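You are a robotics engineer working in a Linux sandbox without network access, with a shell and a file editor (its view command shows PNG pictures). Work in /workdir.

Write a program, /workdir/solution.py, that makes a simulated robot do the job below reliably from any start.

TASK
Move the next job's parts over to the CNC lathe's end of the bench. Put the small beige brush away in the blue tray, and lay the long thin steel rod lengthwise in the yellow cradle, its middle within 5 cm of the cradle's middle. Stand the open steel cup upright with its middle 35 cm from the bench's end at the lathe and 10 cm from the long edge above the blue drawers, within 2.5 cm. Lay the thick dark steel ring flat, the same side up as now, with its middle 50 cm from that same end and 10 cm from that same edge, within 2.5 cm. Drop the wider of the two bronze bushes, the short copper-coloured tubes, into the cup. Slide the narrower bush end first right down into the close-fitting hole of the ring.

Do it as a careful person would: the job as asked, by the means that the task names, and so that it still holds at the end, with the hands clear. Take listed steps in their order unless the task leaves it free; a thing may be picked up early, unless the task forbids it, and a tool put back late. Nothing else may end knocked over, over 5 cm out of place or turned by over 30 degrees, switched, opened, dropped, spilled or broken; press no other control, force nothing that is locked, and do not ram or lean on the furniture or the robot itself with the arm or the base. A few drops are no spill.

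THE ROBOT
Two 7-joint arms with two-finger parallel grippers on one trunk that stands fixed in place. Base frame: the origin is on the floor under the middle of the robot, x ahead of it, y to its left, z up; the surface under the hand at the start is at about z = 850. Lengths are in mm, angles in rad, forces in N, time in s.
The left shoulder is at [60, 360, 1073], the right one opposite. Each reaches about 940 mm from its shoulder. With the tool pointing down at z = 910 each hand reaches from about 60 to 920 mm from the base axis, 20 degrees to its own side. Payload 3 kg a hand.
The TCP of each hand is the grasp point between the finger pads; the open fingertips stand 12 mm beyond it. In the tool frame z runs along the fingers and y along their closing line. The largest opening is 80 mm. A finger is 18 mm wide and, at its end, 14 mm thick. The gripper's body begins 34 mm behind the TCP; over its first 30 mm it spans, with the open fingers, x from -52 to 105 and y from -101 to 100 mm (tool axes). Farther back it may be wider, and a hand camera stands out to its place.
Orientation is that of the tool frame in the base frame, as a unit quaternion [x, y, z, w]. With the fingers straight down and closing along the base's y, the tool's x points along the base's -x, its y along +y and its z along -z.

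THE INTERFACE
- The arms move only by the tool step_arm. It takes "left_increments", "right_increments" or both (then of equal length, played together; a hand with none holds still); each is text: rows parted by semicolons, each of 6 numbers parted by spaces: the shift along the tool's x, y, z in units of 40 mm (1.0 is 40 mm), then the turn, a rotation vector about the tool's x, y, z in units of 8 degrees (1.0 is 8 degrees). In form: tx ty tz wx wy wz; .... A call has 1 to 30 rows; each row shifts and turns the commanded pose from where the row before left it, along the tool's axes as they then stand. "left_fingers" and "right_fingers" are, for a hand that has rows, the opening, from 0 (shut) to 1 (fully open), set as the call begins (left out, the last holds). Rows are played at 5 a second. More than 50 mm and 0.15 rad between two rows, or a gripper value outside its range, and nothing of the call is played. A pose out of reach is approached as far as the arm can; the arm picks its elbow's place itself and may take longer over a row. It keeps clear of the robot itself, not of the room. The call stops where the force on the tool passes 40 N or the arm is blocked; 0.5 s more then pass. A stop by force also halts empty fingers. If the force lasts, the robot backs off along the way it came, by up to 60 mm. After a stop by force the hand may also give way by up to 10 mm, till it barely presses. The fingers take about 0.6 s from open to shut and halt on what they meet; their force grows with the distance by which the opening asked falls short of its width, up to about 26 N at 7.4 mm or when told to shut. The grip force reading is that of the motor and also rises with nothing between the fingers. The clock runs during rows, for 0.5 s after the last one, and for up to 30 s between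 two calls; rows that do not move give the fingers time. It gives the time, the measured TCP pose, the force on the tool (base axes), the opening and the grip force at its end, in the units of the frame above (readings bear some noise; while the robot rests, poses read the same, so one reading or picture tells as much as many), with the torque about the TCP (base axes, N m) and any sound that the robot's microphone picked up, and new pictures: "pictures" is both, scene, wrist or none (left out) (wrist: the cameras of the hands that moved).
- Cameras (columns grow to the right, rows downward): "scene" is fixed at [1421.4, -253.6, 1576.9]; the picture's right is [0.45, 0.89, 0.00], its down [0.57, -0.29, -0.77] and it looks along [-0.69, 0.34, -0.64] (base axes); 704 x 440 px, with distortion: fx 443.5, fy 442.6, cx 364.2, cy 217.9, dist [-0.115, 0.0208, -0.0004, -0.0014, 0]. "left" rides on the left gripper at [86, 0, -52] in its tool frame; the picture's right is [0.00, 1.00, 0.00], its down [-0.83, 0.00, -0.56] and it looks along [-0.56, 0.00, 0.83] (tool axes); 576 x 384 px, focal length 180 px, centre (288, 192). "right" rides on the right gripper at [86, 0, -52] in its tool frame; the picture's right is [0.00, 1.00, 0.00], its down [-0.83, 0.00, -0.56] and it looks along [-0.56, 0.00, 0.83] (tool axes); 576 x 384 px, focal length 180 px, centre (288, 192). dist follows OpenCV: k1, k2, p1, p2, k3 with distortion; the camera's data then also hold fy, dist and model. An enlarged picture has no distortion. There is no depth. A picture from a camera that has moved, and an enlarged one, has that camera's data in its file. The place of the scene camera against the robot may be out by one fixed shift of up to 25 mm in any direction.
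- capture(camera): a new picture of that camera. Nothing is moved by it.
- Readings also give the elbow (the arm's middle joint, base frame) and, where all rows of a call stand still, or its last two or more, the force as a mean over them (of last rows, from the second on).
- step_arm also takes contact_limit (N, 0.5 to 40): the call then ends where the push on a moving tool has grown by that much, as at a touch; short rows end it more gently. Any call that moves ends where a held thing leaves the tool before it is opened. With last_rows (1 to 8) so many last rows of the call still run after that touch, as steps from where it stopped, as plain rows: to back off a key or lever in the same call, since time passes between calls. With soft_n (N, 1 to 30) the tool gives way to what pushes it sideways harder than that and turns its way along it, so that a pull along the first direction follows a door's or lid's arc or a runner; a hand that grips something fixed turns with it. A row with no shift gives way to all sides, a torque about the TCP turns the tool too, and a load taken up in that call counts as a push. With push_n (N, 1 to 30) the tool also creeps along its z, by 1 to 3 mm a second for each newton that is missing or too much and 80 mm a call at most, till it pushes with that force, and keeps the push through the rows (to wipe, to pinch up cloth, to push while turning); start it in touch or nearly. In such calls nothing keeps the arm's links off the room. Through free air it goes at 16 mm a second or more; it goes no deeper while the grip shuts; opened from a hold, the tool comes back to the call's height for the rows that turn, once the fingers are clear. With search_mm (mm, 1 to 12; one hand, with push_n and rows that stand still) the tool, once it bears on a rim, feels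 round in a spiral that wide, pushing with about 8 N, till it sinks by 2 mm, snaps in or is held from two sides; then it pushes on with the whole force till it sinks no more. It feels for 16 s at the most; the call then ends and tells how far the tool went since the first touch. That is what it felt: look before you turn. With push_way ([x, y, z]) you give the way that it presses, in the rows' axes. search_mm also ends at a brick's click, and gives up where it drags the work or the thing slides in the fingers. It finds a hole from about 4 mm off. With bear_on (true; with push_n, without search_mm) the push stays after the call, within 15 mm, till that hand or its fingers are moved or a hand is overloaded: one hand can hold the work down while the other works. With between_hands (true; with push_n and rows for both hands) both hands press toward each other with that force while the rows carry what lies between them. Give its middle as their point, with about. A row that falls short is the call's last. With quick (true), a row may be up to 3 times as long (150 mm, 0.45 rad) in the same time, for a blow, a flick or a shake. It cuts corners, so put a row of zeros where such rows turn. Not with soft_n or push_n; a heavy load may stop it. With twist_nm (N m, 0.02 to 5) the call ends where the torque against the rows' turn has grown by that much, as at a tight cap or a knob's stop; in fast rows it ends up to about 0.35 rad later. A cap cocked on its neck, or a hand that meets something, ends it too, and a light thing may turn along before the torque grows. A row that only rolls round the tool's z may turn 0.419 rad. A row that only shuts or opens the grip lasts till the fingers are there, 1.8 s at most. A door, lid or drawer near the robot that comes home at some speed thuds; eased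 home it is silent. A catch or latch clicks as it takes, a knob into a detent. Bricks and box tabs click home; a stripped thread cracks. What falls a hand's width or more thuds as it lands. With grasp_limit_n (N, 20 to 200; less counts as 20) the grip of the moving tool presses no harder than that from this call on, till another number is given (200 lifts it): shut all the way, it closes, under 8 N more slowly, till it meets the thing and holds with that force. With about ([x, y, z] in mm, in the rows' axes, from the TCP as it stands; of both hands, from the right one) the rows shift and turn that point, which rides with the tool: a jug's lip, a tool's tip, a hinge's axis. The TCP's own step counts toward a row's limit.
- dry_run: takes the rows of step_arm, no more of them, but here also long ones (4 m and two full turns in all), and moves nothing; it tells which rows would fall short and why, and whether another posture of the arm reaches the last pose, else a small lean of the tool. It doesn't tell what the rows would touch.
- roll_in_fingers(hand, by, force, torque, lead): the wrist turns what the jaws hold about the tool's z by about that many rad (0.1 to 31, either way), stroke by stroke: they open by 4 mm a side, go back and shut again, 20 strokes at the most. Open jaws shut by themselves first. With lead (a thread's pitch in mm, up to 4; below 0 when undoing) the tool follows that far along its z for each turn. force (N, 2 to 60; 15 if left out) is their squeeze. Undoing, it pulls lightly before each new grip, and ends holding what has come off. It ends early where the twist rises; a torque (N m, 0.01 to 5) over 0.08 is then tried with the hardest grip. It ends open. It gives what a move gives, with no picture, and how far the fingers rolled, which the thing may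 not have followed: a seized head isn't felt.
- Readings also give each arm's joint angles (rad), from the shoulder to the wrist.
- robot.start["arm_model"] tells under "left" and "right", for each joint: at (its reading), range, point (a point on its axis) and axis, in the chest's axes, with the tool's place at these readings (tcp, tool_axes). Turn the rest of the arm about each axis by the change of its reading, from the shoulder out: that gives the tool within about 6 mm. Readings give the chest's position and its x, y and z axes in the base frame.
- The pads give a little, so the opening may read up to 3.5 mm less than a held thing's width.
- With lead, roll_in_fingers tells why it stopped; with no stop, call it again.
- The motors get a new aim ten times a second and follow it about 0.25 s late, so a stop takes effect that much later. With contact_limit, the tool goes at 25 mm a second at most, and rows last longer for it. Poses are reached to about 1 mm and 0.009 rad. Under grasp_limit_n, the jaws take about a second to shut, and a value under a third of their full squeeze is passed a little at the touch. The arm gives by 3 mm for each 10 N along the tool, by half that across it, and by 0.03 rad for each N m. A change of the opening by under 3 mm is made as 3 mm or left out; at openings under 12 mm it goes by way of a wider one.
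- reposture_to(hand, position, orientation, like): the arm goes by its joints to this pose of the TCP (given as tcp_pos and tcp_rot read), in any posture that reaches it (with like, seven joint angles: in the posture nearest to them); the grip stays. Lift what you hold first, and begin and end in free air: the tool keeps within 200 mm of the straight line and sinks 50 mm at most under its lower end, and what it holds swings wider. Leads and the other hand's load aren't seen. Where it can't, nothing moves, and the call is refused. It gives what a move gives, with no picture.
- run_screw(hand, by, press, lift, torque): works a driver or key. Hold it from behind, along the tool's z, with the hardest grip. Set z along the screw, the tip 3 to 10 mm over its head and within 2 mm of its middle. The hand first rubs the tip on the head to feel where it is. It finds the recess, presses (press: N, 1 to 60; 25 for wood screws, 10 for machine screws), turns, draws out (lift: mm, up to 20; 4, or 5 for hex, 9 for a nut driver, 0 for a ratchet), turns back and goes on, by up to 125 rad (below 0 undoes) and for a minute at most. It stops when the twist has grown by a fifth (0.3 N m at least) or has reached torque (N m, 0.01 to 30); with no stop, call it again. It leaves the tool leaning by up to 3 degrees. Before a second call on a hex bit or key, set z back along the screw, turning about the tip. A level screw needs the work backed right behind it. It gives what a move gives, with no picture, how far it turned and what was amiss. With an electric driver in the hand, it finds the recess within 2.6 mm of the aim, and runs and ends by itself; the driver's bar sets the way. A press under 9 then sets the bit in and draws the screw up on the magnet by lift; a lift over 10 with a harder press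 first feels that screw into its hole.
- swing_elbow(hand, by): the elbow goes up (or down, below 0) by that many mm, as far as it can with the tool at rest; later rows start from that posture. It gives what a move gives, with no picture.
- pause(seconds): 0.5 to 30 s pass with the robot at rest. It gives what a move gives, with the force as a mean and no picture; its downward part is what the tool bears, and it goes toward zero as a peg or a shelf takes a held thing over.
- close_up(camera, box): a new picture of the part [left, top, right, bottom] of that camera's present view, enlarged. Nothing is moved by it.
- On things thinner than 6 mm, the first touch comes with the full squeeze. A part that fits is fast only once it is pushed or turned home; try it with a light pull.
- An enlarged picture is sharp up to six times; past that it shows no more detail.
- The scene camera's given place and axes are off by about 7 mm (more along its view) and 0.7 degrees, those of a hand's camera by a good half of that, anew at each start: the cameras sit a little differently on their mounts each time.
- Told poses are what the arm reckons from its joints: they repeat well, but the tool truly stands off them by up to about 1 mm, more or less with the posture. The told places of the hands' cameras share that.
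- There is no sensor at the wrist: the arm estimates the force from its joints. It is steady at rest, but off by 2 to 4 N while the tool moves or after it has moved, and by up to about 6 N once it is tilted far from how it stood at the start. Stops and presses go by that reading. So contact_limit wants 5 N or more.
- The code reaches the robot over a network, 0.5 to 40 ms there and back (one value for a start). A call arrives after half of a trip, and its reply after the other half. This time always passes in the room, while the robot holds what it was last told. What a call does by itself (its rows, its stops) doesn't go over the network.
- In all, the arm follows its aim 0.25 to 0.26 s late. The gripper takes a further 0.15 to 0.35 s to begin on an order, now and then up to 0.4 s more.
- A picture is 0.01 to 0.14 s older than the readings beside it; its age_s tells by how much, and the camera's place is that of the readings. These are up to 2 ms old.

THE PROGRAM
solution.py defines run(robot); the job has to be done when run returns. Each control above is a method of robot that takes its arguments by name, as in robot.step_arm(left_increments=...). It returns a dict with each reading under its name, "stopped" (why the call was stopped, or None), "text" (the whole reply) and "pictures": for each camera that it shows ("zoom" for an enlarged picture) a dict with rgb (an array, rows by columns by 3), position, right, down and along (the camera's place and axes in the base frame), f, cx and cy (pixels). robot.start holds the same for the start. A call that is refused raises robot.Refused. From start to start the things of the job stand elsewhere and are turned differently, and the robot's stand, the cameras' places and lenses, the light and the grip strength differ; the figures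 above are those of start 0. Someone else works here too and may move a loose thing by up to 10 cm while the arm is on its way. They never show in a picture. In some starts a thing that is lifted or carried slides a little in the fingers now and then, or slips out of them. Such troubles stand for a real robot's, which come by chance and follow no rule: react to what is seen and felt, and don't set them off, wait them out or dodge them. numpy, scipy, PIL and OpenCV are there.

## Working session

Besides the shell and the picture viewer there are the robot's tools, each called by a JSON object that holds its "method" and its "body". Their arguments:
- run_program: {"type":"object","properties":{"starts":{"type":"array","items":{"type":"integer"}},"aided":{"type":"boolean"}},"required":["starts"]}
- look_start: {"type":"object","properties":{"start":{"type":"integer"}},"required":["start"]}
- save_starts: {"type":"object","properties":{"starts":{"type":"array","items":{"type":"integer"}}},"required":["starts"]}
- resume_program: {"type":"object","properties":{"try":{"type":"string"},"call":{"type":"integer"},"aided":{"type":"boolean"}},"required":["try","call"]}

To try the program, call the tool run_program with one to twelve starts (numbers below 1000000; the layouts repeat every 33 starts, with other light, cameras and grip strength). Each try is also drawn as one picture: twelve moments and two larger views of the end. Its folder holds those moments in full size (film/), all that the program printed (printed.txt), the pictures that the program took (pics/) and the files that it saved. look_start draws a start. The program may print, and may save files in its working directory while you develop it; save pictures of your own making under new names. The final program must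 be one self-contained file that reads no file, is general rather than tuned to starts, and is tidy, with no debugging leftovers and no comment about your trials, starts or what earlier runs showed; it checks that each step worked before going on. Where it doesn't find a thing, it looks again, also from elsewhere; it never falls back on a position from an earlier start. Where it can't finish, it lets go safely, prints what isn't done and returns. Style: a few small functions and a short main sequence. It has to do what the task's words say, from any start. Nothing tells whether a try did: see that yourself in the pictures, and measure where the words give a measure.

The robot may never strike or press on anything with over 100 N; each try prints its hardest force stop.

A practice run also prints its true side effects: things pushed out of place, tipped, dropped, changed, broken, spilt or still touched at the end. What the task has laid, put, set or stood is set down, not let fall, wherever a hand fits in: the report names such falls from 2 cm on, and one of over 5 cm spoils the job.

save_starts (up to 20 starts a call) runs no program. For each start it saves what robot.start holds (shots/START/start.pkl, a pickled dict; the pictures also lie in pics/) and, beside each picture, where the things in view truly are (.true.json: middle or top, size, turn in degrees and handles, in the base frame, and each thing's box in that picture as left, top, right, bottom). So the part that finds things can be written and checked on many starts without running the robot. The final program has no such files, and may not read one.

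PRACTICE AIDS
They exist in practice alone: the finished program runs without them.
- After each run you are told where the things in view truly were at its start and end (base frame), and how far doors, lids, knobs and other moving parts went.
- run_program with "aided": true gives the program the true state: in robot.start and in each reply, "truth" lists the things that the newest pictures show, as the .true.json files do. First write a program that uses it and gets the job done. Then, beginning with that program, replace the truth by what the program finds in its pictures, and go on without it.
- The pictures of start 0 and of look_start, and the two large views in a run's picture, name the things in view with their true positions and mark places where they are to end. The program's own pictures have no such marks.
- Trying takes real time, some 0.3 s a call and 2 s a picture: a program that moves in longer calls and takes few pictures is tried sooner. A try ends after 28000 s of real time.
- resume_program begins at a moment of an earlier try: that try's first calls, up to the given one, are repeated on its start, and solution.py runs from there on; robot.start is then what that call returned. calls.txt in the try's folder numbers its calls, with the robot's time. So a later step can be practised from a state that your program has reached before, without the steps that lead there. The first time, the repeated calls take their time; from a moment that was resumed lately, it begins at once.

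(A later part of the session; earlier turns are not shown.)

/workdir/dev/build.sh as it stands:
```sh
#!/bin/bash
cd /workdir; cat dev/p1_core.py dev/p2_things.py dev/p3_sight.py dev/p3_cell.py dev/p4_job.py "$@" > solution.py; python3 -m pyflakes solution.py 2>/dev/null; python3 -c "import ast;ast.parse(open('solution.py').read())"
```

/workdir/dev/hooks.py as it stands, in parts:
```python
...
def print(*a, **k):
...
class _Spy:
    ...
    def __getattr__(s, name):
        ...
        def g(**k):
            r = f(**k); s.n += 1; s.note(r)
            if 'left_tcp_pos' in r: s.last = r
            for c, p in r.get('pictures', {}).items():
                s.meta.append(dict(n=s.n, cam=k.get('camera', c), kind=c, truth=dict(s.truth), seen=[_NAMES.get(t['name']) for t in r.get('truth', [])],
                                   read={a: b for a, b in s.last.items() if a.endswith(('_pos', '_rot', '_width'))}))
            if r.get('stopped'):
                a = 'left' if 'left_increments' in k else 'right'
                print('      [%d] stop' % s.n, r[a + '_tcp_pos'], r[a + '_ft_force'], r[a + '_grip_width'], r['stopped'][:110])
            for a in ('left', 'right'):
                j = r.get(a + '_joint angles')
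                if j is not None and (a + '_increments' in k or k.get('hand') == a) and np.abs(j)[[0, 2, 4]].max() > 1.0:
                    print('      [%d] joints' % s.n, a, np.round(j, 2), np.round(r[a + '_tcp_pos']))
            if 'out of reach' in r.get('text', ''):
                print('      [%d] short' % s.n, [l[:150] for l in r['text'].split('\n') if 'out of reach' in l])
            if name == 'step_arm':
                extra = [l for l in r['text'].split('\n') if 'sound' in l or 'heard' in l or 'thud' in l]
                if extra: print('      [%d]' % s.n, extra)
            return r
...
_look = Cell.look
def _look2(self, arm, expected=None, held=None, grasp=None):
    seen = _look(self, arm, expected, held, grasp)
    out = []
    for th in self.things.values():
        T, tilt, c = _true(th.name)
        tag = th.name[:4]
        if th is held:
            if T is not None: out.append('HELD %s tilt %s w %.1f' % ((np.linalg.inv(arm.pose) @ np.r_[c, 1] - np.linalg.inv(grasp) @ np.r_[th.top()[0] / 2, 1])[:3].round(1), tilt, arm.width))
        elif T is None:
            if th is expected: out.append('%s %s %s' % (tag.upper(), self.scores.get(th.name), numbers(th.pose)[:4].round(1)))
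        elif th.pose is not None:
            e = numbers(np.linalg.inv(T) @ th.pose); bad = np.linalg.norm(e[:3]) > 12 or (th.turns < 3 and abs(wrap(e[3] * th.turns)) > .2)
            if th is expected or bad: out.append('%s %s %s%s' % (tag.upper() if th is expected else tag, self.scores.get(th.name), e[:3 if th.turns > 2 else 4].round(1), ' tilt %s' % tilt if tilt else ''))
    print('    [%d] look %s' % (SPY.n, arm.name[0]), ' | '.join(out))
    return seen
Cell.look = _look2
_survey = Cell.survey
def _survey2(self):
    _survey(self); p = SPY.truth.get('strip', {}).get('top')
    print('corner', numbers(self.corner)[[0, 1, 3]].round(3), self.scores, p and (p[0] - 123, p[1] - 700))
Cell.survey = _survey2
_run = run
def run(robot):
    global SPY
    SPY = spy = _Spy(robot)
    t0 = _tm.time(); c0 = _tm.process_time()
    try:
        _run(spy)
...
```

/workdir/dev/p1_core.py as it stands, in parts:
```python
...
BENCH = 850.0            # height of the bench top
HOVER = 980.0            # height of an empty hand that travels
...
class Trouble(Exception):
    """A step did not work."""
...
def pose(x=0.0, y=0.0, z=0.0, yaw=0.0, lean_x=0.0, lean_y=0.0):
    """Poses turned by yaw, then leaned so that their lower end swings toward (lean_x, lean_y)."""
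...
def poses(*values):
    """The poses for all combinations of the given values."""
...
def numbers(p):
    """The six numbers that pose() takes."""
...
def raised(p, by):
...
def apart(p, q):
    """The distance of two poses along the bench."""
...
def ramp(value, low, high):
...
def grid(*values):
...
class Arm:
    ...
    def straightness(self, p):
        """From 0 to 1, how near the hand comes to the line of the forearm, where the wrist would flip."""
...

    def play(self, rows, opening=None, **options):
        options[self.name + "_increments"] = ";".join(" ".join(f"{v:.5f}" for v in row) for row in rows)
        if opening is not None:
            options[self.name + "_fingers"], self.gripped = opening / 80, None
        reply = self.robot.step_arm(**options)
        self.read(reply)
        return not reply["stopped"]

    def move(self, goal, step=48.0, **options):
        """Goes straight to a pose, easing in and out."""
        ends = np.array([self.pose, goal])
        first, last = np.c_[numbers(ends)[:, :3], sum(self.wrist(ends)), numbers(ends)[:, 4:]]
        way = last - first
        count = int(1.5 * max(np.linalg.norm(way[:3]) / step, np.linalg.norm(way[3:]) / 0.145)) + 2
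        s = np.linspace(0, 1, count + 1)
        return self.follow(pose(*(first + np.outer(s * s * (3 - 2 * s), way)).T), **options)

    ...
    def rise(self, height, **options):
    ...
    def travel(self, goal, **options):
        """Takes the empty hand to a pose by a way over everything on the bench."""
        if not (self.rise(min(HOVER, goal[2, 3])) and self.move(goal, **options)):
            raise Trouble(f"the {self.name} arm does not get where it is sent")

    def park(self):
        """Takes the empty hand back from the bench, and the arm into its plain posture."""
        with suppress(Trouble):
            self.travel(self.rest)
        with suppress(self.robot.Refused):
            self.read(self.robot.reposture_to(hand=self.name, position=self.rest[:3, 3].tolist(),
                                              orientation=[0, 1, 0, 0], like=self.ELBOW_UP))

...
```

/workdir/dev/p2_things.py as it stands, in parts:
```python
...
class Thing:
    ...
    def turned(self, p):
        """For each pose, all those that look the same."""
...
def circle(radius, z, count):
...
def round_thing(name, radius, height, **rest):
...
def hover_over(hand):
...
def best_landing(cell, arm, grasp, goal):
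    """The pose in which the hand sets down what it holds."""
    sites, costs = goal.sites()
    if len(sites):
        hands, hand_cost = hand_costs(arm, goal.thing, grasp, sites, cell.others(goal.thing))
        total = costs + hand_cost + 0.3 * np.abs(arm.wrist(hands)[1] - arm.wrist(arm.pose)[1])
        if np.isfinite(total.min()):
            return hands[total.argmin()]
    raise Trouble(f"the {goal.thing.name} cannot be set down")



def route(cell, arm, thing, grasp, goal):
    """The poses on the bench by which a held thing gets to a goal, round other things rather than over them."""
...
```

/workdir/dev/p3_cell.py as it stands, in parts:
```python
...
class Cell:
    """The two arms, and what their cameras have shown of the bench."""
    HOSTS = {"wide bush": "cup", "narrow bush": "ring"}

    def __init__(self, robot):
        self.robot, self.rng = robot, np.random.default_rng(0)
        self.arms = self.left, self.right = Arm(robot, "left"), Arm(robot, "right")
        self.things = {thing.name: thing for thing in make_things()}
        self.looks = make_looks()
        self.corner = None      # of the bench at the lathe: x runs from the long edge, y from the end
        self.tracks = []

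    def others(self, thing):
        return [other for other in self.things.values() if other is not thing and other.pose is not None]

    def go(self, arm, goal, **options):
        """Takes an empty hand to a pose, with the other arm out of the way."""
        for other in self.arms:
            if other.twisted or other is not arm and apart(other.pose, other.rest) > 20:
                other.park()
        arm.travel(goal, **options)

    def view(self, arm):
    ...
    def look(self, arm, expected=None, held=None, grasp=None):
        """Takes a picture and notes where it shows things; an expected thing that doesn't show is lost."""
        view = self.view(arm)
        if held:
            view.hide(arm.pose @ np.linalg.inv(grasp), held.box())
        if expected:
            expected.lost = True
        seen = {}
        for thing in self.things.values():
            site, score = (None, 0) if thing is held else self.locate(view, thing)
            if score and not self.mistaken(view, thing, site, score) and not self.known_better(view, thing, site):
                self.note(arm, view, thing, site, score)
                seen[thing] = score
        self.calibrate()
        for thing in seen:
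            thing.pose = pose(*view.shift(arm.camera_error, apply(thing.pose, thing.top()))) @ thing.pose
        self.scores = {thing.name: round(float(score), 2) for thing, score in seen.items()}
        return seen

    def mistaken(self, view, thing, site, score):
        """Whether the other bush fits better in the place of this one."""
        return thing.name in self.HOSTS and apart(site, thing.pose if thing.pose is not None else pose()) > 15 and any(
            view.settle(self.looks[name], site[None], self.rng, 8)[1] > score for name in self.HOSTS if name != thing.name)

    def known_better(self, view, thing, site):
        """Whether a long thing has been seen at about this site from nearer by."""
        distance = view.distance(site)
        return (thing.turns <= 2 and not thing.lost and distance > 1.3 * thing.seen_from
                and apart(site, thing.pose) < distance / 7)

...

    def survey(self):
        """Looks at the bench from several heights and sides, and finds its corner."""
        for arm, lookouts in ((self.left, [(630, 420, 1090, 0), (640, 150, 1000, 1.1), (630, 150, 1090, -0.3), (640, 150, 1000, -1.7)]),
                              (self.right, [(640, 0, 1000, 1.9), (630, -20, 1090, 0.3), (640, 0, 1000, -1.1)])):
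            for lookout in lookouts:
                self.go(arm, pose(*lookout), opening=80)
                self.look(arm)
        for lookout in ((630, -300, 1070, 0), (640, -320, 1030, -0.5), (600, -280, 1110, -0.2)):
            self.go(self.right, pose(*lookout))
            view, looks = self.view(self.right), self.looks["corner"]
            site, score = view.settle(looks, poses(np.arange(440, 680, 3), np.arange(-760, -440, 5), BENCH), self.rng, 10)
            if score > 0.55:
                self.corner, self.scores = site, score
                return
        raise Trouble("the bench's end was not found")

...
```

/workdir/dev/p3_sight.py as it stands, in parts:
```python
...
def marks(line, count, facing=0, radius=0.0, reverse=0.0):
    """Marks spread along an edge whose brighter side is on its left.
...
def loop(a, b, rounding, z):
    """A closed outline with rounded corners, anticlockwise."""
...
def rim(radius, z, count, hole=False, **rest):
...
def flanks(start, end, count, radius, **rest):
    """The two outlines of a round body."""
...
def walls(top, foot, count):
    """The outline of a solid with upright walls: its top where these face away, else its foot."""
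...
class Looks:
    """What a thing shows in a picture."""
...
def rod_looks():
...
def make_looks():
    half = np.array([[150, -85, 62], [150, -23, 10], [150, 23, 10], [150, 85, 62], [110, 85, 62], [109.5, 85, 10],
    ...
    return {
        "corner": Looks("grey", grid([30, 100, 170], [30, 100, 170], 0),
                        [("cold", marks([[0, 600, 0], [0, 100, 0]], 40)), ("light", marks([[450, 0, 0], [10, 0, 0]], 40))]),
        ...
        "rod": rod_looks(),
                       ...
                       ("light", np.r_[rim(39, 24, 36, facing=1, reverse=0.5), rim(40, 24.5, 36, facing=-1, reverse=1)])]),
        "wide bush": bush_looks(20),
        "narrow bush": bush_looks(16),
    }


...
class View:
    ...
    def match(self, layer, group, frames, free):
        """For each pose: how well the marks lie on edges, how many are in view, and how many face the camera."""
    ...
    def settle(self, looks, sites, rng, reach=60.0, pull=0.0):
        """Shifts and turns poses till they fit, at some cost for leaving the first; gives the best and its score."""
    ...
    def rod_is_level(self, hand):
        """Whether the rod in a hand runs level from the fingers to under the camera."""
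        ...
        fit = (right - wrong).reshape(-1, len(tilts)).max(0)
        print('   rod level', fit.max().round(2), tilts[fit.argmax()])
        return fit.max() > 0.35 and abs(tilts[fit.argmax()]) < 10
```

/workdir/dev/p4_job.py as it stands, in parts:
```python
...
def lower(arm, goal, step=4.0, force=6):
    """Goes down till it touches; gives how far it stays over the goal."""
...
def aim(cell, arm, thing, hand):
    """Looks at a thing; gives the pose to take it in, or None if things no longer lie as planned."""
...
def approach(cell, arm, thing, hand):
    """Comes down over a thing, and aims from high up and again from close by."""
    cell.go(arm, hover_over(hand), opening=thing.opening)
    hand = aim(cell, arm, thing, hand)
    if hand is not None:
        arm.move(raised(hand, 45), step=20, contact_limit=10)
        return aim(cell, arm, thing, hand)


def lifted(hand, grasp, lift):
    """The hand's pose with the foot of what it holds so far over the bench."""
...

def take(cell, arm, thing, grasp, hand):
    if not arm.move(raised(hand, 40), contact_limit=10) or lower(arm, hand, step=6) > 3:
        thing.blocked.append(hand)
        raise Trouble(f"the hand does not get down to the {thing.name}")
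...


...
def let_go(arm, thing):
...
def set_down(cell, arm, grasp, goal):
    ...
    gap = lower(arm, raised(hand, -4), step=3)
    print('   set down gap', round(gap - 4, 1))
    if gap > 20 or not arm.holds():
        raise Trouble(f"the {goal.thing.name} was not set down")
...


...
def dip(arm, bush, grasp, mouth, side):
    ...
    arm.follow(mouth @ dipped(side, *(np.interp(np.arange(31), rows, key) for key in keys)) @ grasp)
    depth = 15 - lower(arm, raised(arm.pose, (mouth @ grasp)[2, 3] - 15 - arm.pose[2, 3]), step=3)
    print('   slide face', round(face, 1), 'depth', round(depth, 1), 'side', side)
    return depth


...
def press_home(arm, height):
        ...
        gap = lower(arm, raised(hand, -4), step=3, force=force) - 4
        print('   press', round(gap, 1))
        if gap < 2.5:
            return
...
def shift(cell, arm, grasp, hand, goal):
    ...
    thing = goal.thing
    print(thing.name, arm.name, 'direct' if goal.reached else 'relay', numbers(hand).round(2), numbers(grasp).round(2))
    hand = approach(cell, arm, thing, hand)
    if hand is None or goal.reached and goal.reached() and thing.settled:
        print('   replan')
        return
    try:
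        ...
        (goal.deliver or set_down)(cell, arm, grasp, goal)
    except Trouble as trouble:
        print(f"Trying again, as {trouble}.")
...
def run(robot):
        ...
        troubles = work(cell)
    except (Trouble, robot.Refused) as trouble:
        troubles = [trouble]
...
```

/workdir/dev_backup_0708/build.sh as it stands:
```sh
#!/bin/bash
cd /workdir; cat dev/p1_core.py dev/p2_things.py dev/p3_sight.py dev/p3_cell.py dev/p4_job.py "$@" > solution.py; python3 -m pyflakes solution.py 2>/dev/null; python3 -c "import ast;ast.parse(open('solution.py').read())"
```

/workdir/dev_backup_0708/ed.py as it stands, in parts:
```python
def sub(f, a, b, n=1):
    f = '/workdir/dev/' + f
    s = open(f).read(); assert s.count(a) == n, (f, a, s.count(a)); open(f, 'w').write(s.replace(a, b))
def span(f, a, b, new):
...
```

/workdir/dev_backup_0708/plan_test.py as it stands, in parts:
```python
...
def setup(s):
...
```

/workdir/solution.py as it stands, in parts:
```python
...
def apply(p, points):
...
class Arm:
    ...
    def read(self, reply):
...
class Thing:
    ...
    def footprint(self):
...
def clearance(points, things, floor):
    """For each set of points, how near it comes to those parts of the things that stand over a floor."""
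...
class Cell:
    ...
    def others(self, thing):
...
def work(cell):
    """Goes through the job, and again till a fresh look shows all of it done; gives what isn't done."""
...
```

```bash
cd /workdir/dev; cat > /tmp/e.py <<'EOF'
import sys; sys.path.insert(0,'/workdir/dev')
from ed import *
# debug prints out
sub('p4_job.py', "    print('   set down gap', round(gap - 4, 1))\n", "")
sub('p4_job.py', """    depth = 15 - lower(arm, raised(arm.pose, (mouth @ grasp)[2, 3] - 15 - arm.pose[2, 3]), step=3)
    print('   slide face', round(face, 1), 'depth', round(depth, 1), 'side', side)
    return depth
""", """    return 15 - lower(arm, raised(arm.pose, (mouth @ grasp)[2, 3] - 15 - arm.pose[2, 3]), step=3)
""")
sub('p4_job.py', "        print('   press', round(gap, 1))\n", "")
sub('p4_job.py', "    print(thing.name, arm.name, 'direct' if goal.reached else 'relay', numbers(hand).round(2), numbers(grasp).round(2))\n", "")
sub('p4_job.py', "        print('   replan')\n", "")
sub('p3_sight.py', "        print('   rod level', fit.max().round(2), tilts[fit.argmax()])\n", "")
sub('p3_cell.py', """        self.scores = {thing.name: round(float(score), 2) for thing, score in seen.items()}
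        return seen
""", "")
sub('p3_cell.py', "        seen = {}\n", "        seen = []\n")
sub('p3_cell.py', "                seen[thing] = score\n", "                seen.append(thing)\n")
sub('p3_cell.py', "self.corner, self.scores = site, score", "self.corner = site")
# refusals are troubles
sub('p1_core.py', """        reply = self.robot.step_arm(**options)
""", """        try:
            reply = self.robot.step_arm(**options)
        except self.robot.Refused as refusal:
            raise Trouble(f"a move was refused ({refusal})") from refusal
""")
sub('p4_job.py', "    except (Trouble, robot.Refused) as trouble:", "    except Trouble as trouble:")
sub('p1_core.py', "/ 0.145)", "/ 0.13)")
span('p3_cell.py', '    def survey(self):', None, '''    def visit(self, arm, x, y, z, yaw):
        """Takes an open hand to a lookout, or as near as it gets."""
        with suppress(Trouble):
            self.go(arm, pose(x, y, z, yaw), opening=80)

    def survey(self):
        """Looks at the bench from several heights and sides, and finds its corner."""
        for arm in self.arms:
            for lookout in self.LOOKOUTS[arm.name]:
                self.visit(arm, *lookout)
                self.look(arm)
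        corners = poses(np.arange(440, 680, 3), np.arange(-760, -440, 5), BENCH)
        for lookout in self.LOOKOUTS["corner"]:
            self.visit(self.right, *lookout)
            site, score = self.view(self.right).settle(self.looks["corner"], corners, self.rng, 10)
            if score > 0.55:
                self.corner = site
                return
        raise Trouble("the bench's end was not found")

    def find(self, thing):
        """Looks for a lost thing: where it last was, then all along the bench."""
        places = [(x, y, 1050, turn) for turn in (0, 1.2) for y in (-250, 0, 200, 400, 600) for x in (620, 780)]
        if thing.pose is not None:
            places[:0] = [(*thing.pose[:2, 3], z, turn) for z, turn in ((1010, 0), (1040, 1.4), (1000, -1.2))]
        for x, y, z, turn in places:
            if not thing.lost:
                return
            arm = min(self.arms, key=lambda arm: np.hypot(*(arm.shoulder[:2] - [x, y])))
            way = np.array([x, max(y, self.corner[1, 3] + 280)]) - arm.shoulder[:2]
            x, y = arm.shoulder[:2] + way * min(1, 700 / np.hypot(*way))
            self.visit(arm, x, y, z, np.arctan2(way[1], way[0]) - arm.side * turn)
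            self.look(arm)
        if thing.lost:
            raise Trouble(f"the {thing.name} was not found")
''')
sub('p3_cell.py', '''    HOSTS = {"wide bush": "cup", "narrow bush": "ring"}
''', '''    HOSTS = {"wide bush": "cup", "narrow bush": "ring"}
    LOOKOUTS = {"left": [(630, 420, 1090, 0), (640, 150, 1000, 1.1), (630, 150, 1090, -0.3), (640, 150, 1000, -1.7)],
                "right": [(640, 0, 1000, 1.9), (630, -20, 1090, 0.3), (640, 0, 1000, -1.1)],
                "corner": [(630, -300, 1070, 0), (640, -320, 1030, -0.5), (600, -280, 1110, -0.2)]}
''')
sub('p2_things.py', "cannot be set down\")\n\n\n\n", "cannot be set down\")\n\n\n")
# hooks keep the logging
sub('hooks.py', """    seen = _look(self, arm, expected, held, grasp)
""", """    self.scores = {}
    _look(self, arm, expected, held, grasp)
""")
sub('hooks.py', """    return seen
Cell.look = _look2
""", """Cell.look = _look2
_note = Cell.note
def _note2(self, arm, view, thing, site, score):
    self.scores[thing.name] = round(float(score), 2); _note(self, arm, view, thing, site, score)
Cell.note = _note2
_shift, _dip = shift, dip
def shift(cell, arm, grasp, hand, goal):
    print(goal.thing.name, arm.name, 'direct' if goal.reached else 'relay', numbers(hand).round(2), numbers(grasp).round(2))
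    _shift(cell, arm, grasp, hand, goal)
def dip(*a):
    d = _dip(*a); print('   slide depth', round(d, 1)); return d
""")
sub('hooks.py', ".round(3), self.scores, p and", ".round(3), p and")
sub('hooks.py', ".max() > 1.0:", ".max() > 1.4:")
EOF
python3 /tmp/e.py; ./build.sh; cd ..; awk 'length>120{print FILENAME":"FNR": "$0}' dev/p[1-4]_*.py; grep -n "print(" solution.py; wc -l solution.py; python3 -m pyflakes solution.py
```

```text
dev/p1_core.py:115:         inner = np.arccos(np.minimum((far ** 2 + self.FOREARM ** 2 - self.UPPER_ARM ** 2) / (2 * far * self.FOREARM), 1))
dev/p2_things.py:74:         round_thing("cup", 35, 60, floor=8, width=70, opening=80, lift=40, grasps=grasps(0, 0, 37, leans, lean_cost=0.5)),
dev/p2_things.py:248:             + 60 * arm.straightness(hands) ** 3 + 1000 * ((arm.spare_reach(hands) < 8) | (np.abs(arm.wrist(hands)[1]) > 2.7)))
dev/p3_cell.py:120:             view.settle(self.looks[name], site[None], self.rng, 8)[1] > score for name in self.HOSTS if name != thing.name)
dev/p3_sight.py:17:     return np.c_[line[leg] + way * (at - run[leg])[:, None], way, side, np.zeros(count) + radius, np.full(count, reverse)]
dev/p3_sight.py:72:                         [("cold", marks([[0, 600, 0], [0, 100, 0]], 40)), ("light", marks([[450, 0, 0], [10, 0, 0]], 40))]),
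dev/p3_sight.py:76:         "brush": Looks("beige", grid([-32, -11, 11, 32], [-8, 8], 33), [("tan", walls(loop(47, 17.5, 13, 33), 17, 50))]),
dev/p3_sight.py:80:                       ("light", np.r_[rim(35, 1, 24, facing=1, reverse=1), flanks([0, 0, 3], [0, 0, 55], 6, 35, reverse=1)])]),
dev/p3_sight.py:83:                        ("light", np.r_[rim(39, 24, 36, facing=1, reverse=0.5), rim(40, 24.5, 36, facing=-1, reverse=1)])]),
dev/p3_sight.py:227:         right, wrong = (self.match("green", np.concatenate([marks(side[::way], 20) for side in sides]), frames, self.open)[0]
dev/p3_truth.py:2: NAMES = {"cradle": "yellow cradle", "tray": "bush tray", "brush": "small hand brush", "rod": "long drift", "cup": "steel housing",
dev/p4_job.py:48:     if thing.name == "rod" and arm.move(lifted(hand, grasp, 100), step=15) and not cell.view(arm).rod_is_level(arm.pose):
dev/p4_job.py:223:         return np.concatenate(cradle.turned(cradle.pose)[:, None] @ local), np.tile(abs(along - 7) / 10 + 12 * abs(roll), 2)
220:    def footprint(self):
355:    room = clearance(apply(sites, thing.footprint()), others, sites[:, 2, 3].min())
433:    cost = (1 + (climb(apply(sites, thing.footprint()), cell.others(thing)) / (thing.lift / 2)) ** 3
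928:    points = np.r_[apply(np.linalg.inv(grasp), thing.footprint()), hand_points(thing.width)]
1048:        print(f"Trying again, as {trouble}.")
1081:        local = local[(np.abs(apply(local, brush.footprint())[..., :2]) < [82, 57]).all((1, 2))]
1140:        print("Not done:", trouble)
1142 solution.py
python3.13: No module named pyflakes
```

```bash
cd /workdir/dev; cat > /tmp/e.py <<'EOF'
import sys; sys.path.insert(0,'/workdir/dev')
from ed import *
sub('p1_core.py', """        except self.robot.Refused as refusal:
            raise Trouble(f"a move was refused ({refusal})") from refusal
""", """        except self.robot.Refused:
            return False
""")
sub('p1_core.py', """    def play(self, rows, opening=None, **options):
""", """    def play(self, rows, opening=None, **options):
        \"\"\"Makes one call of step_arm; tells whether it ran to its end.\"\"\"
""")
span('p1_core.py', "        if not (self.rise(min(HOVER", "\n    def park", "        return self.rise(min(HOVER, goal[2, 3])) and self.move(goal, **options)\n")
sub('p1_core.py', """        with suppress(Trouble):
            self.travel(self.rest)
""", """        self.travel(self.rest)
""")
sub('p1_core.py', """        inner = np.arccos(np.minimum((far ** 2 + self.FOREARM ** 2 - self.UPPER_ARM ** 2) / (2 * far * self.FOREARM), 1))
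        lean = -(p[..., 0, 2] * x + p[..., 1, 2] * y) / np.hypot(x, y)
        return ramp(np.pi / 2 + np.arctan2(up, out) - inner - self.FOREARM_KINK - lean, 0.55, 0)
""", """        cosine = (far ** 2 + self.FOREARM ** 2 - self.UPPER_ARM ** 2) / (2 * far * self.FOREARM)
        forearm = np.arctan2(out, -up) - np.arccos(np.minimum(cosine, 1)) - self.FOREARM_KINK
        lean = -(p[..., 0, 2] * x + p[..., 1, 2] * y) / np.hypot(x, y)
        return ramp(forearm - lean, 0.55, 0)
""")
sub('p3_cell.py', "        arm.travel(goal, **options)\n", "        return arm.travel(goal, **options)\n")
span('p3_cell.py', "    def visit(", "    def survey(", "")
sub('p3_cell.py', "self.visit(arm, *lookout)", "self.go(arm, pose(*lookout), opening=80)")
sub('p3_cell.py', "self.visit(self.right, *lookout)", "self.go(self.right, pose(*lookout))")
sub('p3_cell.py', "self.visit(arm, x, y, z, np.arctan2(way[1], way[0]) - arm.side * turn)", "self.go(arm, pose(x, y, z, np.arctan2(way[1], way[0]) - arm.side * turn), opening=80)")
sub('p4_job.py', """    cell.go(arm, hover_over(hand), opening=thing.opening)
    hand = aim(cell, arm, thing, hand)
    if hand is not None:
        arm.move(raised(hand, 45), step=20, contact_limit=10)
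        return aim(cell, arm, thing, hand)
""", """    if not cell.go(arm, hover_over(hand), opening=thing.opening):
        thing.blocked.append(hand)
        return None
    hand = aim(cell, arm, thing, hand)
    if hand is None:
        return None
    arm.move(raised(hand, 45), step=20, contact_limit=10)
    return aim(cell, arm, thing, hand)
""")
sub('p4_job.py', '"""Comes down over a thing, and aims from high up and again from close by."""',
    '"""Comes down over a thing, and aims from high up and again from close by; gives what aim() gives."""')
# long lines
sub('p2_things.py', """        round_thing("cup", 35, 60, floor=8, width=70, opening=80, lift=40, grasps=grasps(0, 0, 37, leans, lean_cost=0.5)),
""", """        round_thing("cup", 35, 60, floor=8, width=70, opening=80, lift=40,
                    grasps=grasps(0, 0, 37, leans, lean_cost=0.5)),
""")
sub('p2_things.py', "            + 60 * arm.straightness(hands) ** 3 + 1000", "            + 60 * arm.straightness(hands) ** 3\n            + 1000")
span('p3_cell.py', '        return thing.name in self.HOSTS and apart(site', '\n    def known_better', '''        if thing.name not in self.HOSTS or thing.pose is not None and apart(site, thing.pose) <= 15:
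            return False
        other, = set(self.HOSTS) - {thing.name}
        return view.settle(self.looks[other], site[None], self.rng, 8)[1] > score
''')
sub('p3_sight.py', """    return np.c_[line[leg] + way * (at - run[leg])[:, None], way, side, np.zeros(count) + radius, np.full(count, reverse)]
""", """    place = line[leg] + way * (at - run[leg])[:, None]
    return np.c_[place, way, side, np.zeros(count) + radius, np.full(count, reverse)]
""")
span('p3_sight.py', '        "corner": Looks(', '        "wide bush": bush_looks', '''        "corner": Looks("grey", grid([30, 100, 170], [30, 100, 170], 0), [
            ("cold", marks([[0, 600, 0], [0, 100, 0]], 40)),
            ("light", marks([[450, 0, 0], [10, 0, 0]], 40))]),
        "cradle": Looks("yellow", grid([-90, 90], [-60, -30, 30, 60], 10), [
            ("yellow", walls(np.r_[half, half[1:] * [-1, -1, 1]], 0, 90))]),
        "tray": Looks("blue", grid([-70, 0, 70], [-48, 48], 20), [
            ("blue", walls(loop(85, 60, 8, 30), 0, 70))]),
        "brush": Looks("beige", grid([-32, -11, 11, 32], [-8, 8], 33), [
            ("tan", walls(loop(47, 17.5, 13, 33), 17, 50))]),
        "rod": rod_looks(),
        "cup": Looks("grey", circle(30, 60, 12), [
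            ("light", rim(25.7, 60, 36, hole=True)),
            ("light", rim(35, 60, 36, reverse=0.7)),
            ("light", np.r_[rim(35, 1, 24, facing=1, reverse=1), flanks([0, 0, 3], [0, 0, 55], 6, 35, reverse=1)])]),
        "ring": Looks("grey", circle(28, 25, 12), [
            ("light", rim(16, 24.5, 36, hole=True)),
            ("light", rim(39.7, 1, 36, facing=1, reverse=1)),
            ("light", np.r_[rim(39, 24, 36, facing=1, reverse=0.5), rim(40, 24.5, 36, facing=-1, reverse=1)])]),
''')
sub('p3_sight.py', """        right, wrong = (self.match("green", np.concatenate([marks(side[::way], 20) for side in sides]), frames, self.open)[0]
                        for way in (1, -1))
""", """        groups = (np.concatenate([marks(side[::way], 20) for side in sides]) for way in (1, -1))
        right, wrong = (self.match("green", group, frames, self.open)[0] for group in groups)
""")
sub('p4_job.py', """    if thing.name == "rod" and arm.move(lifted(hand, grasp, 100), step=15) and not cell.view(arm).rod_is_level(arm.pose):
        lower(arm, hand, step=6)
        let_go(arm, thing)
        raise Trouble("the rod hangs askew")
""", """    if thing.name == "rod" and arm.move(lifted(hand, grasp, 100), step=15):
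        if not cell.view(arm).rod_is_level(arm.pose):
            lower(arm, hand, step=6)
            let_go(arm, thing)
            raise Trouble("the rod hangs askew")
""")
sub('p4_job.py', """        return np.concatenate(cradle.turned(cradle.pose)[:, None] @ local), np.tile(abs(along - 7) / 10 + 12 * abs(roll), 2)
""", """        costs = abs(along - 7) / 10 + 12 * abs(roll)
        return np.concatenate(cradle.turned(cradle.pose)[:, None] @ local), np.tile(costs, 2)
""")
sub('p4_job.py', """def take(cell, arm, thing, grasp, hand):
""", """def take(cell, arm, thing, grasp, hand):
    \"\"\"Grips a thing, and checks by the fingers' opening, and for the rod by sight, that it is held as planned.\"\"\"
""")
EOF
python3 /tmp/e.py; ./build.sh; cd ..; awk 'length>120{print FILENAME":"FNR": "$0}' solution.py; export OMP_NUM_THREADS=1 OPENBLAS_NUM_THREADS=1; python3 dev/str_test.py 2 9 | cut -c1-120; cat dev/replay.py | head -30; timeout 500 python3 dev/replay.py "()" | tail -8 | cut -c1-200
```

```text
2 0 brr 0.0 c27/37|brl 1.0 c25/15|rol 0.0 c18/18|ror 0.0 c23/25|cur 0.0 c60/37|ril 0.0 c29/21|wir 0.0 c56/60|nal 0.0 c60
2 1 brr 0.0 c27/37|brl 0.4 c25/15|rol 0.0 c18/18|ror 0.0 c23/25|cur 0.0 c60/37|ril 0.0 c29/21|wir 0.0 c56/60|nal 0.0 c60
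9 0 brr 0.0 c27/28|brl 0.9 c25/15|rol 0.0 c60/30|ror 0.0 c30/25|cur 0.0 c60/37|rir 0.0 c44/42|wil 0.2 c24/60|nal 0.0 c60
9 1 brr 0.0 c27/28|brl 0.4 c25/15|rol 0.0 c60/30|ror 0.0 c30/25|cur 0.0 c60/37|rir 0.0 c44/42|wil 0.2 c22/60|nal 0.0 c60
import sys; sys.path.insert(0,'dev')
from lib import *
from multiprocessing import Pool
import time
cv2.setNumThreads(1)
class Fake:
    start=pickle.load(open('shots/0/start.pkl','rb'))
skip=eval(sys.argv[1])
def one(d):
    r=Fake(); cell=Cell(r); out=d[-2:]+'\n'; E=[]; t0=time.time()
    for k,(f,c,m) in enumerate(pictures(d)):
        if c['f']>200 or k in skip: continue
        arm=cell.left if m['cam']=='left' else cell.right
        arm.pose,arm.width=hand_of(m); r.capture=lambda camera:{'pictures':{camera:c}}
        seen=cell.look(arm)
        for th in seen:
            e=numbers(np.linalg.inv(pose(*tpose(m,th.name)))@th.pose)
            if np.linalg.norm(e[:3])>14 or (th.turns<3 and abs(wrap(e[3]*th.turns))>.15): out+='  %d %s %s %s\n'%(k,th.name,e[:4].round(1),cell.scores[th.name])
        tgt={6:'brush',11:'cup',12:'ring',14:'narrow bush',16:'rod'}.get(k)
        if tgt:
            th=cell.things[tgt]; e=(np.linalg.inv(arm.pose)@th.pose)[:2,3]-(np.linalg.inv(arm.pose)@pose(*tpose(m,tgt)))[:2,3] if th.pose is not None else None
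            E.append('%s %s %s'%(tgt[:4],e.round(1),cell.scores.get(tgt)))
        if k==10: out+='  missing %s\n'%[n for n,t in cell.things.items() if t.pose is None] if any(t.pose is None for t in cell.things.values()) else ''
    return out+'  '+' | '.join(E)+' t=%.0f'%(time.time()-t0)
for o in Pool(2).imap(one,sorted(glob.glob('runs/008_start*'))): print(o)multiprocessing.pool.RemoteTraceback: 
"""
Traceback (most recent call last):
  File "/workdir/dev/replay.py", line 16, in one
    for th in seen:
              ^^^^
TypeError: 'NoneType' object is not iterable
"""

The above exception was the direct cause of the following exception:

Traceback (most recent call last):
  File "/workdir/dev/replay.py", line 25, in <module>
    for o in Pool(2).imap(one,sorted(glob.glob('runs/008_start*'))): print(o)
             ~~~~~~~~~~~~^^^^^^^^^^^^^^^^^^^^^^^^^^^^^^^^^^^^^^^^^^
TypeError: 'NoneType' object is not iterable
```

```bash
cd /workdir; cp solution.py dev/final_candidate1.py; cat > dev/fuzz_plan.py <<'EOF'
import sys; sys.argv, S = sys.argv[:1], sys.argv[1:]
exec(open('dev/plan_test.py').read().split("if __name__")[0])
def fits(cell, th, P, least):
    x, y = P[:2, 3] - cell.corner[:2, 3]
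    return 20 < x < 330 and clearance(apply(P[None], th.footprint()), cell.others(th), BENCH - 5)[0] > least and apply(P, th.footprint())[:, 0].min() > cell.corner[0, 3] - 10
for seed in range(int(S[0]), int(S[1])):
    rng = np.random.default_rng(seed); cell = setup(seed % 20); out = []
    names = ['rod', 'cup', 'ring', 'wide bush', 'narrow bush']
    for n in rng.permutation(names):
        th = cell.things[n]
        for _ in range(50):
            a, d = rng.uniform(0, 6.3), rng.uniform(0, 100)
            P = pose(d * np.cos(a), d * np.sin(a)) @ th.pose @ pose(yaw=rng.uniform(-1, 1) if th.turns < 3 else 0)
            if fits(cell, th, P, 12): th.pose = P; break
    start = {n: numbers(t.pose)[[0, 1, 3]].round(1).tolist() for n, t in cell.things.items()}
    t = time.time(); tr = work(cell)
    print(seed, len(out), '%.0fs' % (time.time() - t), tr or '', (start, out) if tr or len(out) > 10 else '', flush=True)
EOF
export OMP_NUM_THREADS=1 OPENBLAS_NUM_THREADS=1; nohup python3 dev/fuzz_plan.py 0 200 > /tmp/fuzz.txt 2>&1 &
cd /workdir; dev/build.sh dev/hooks.py
```

```text
(no output)
```

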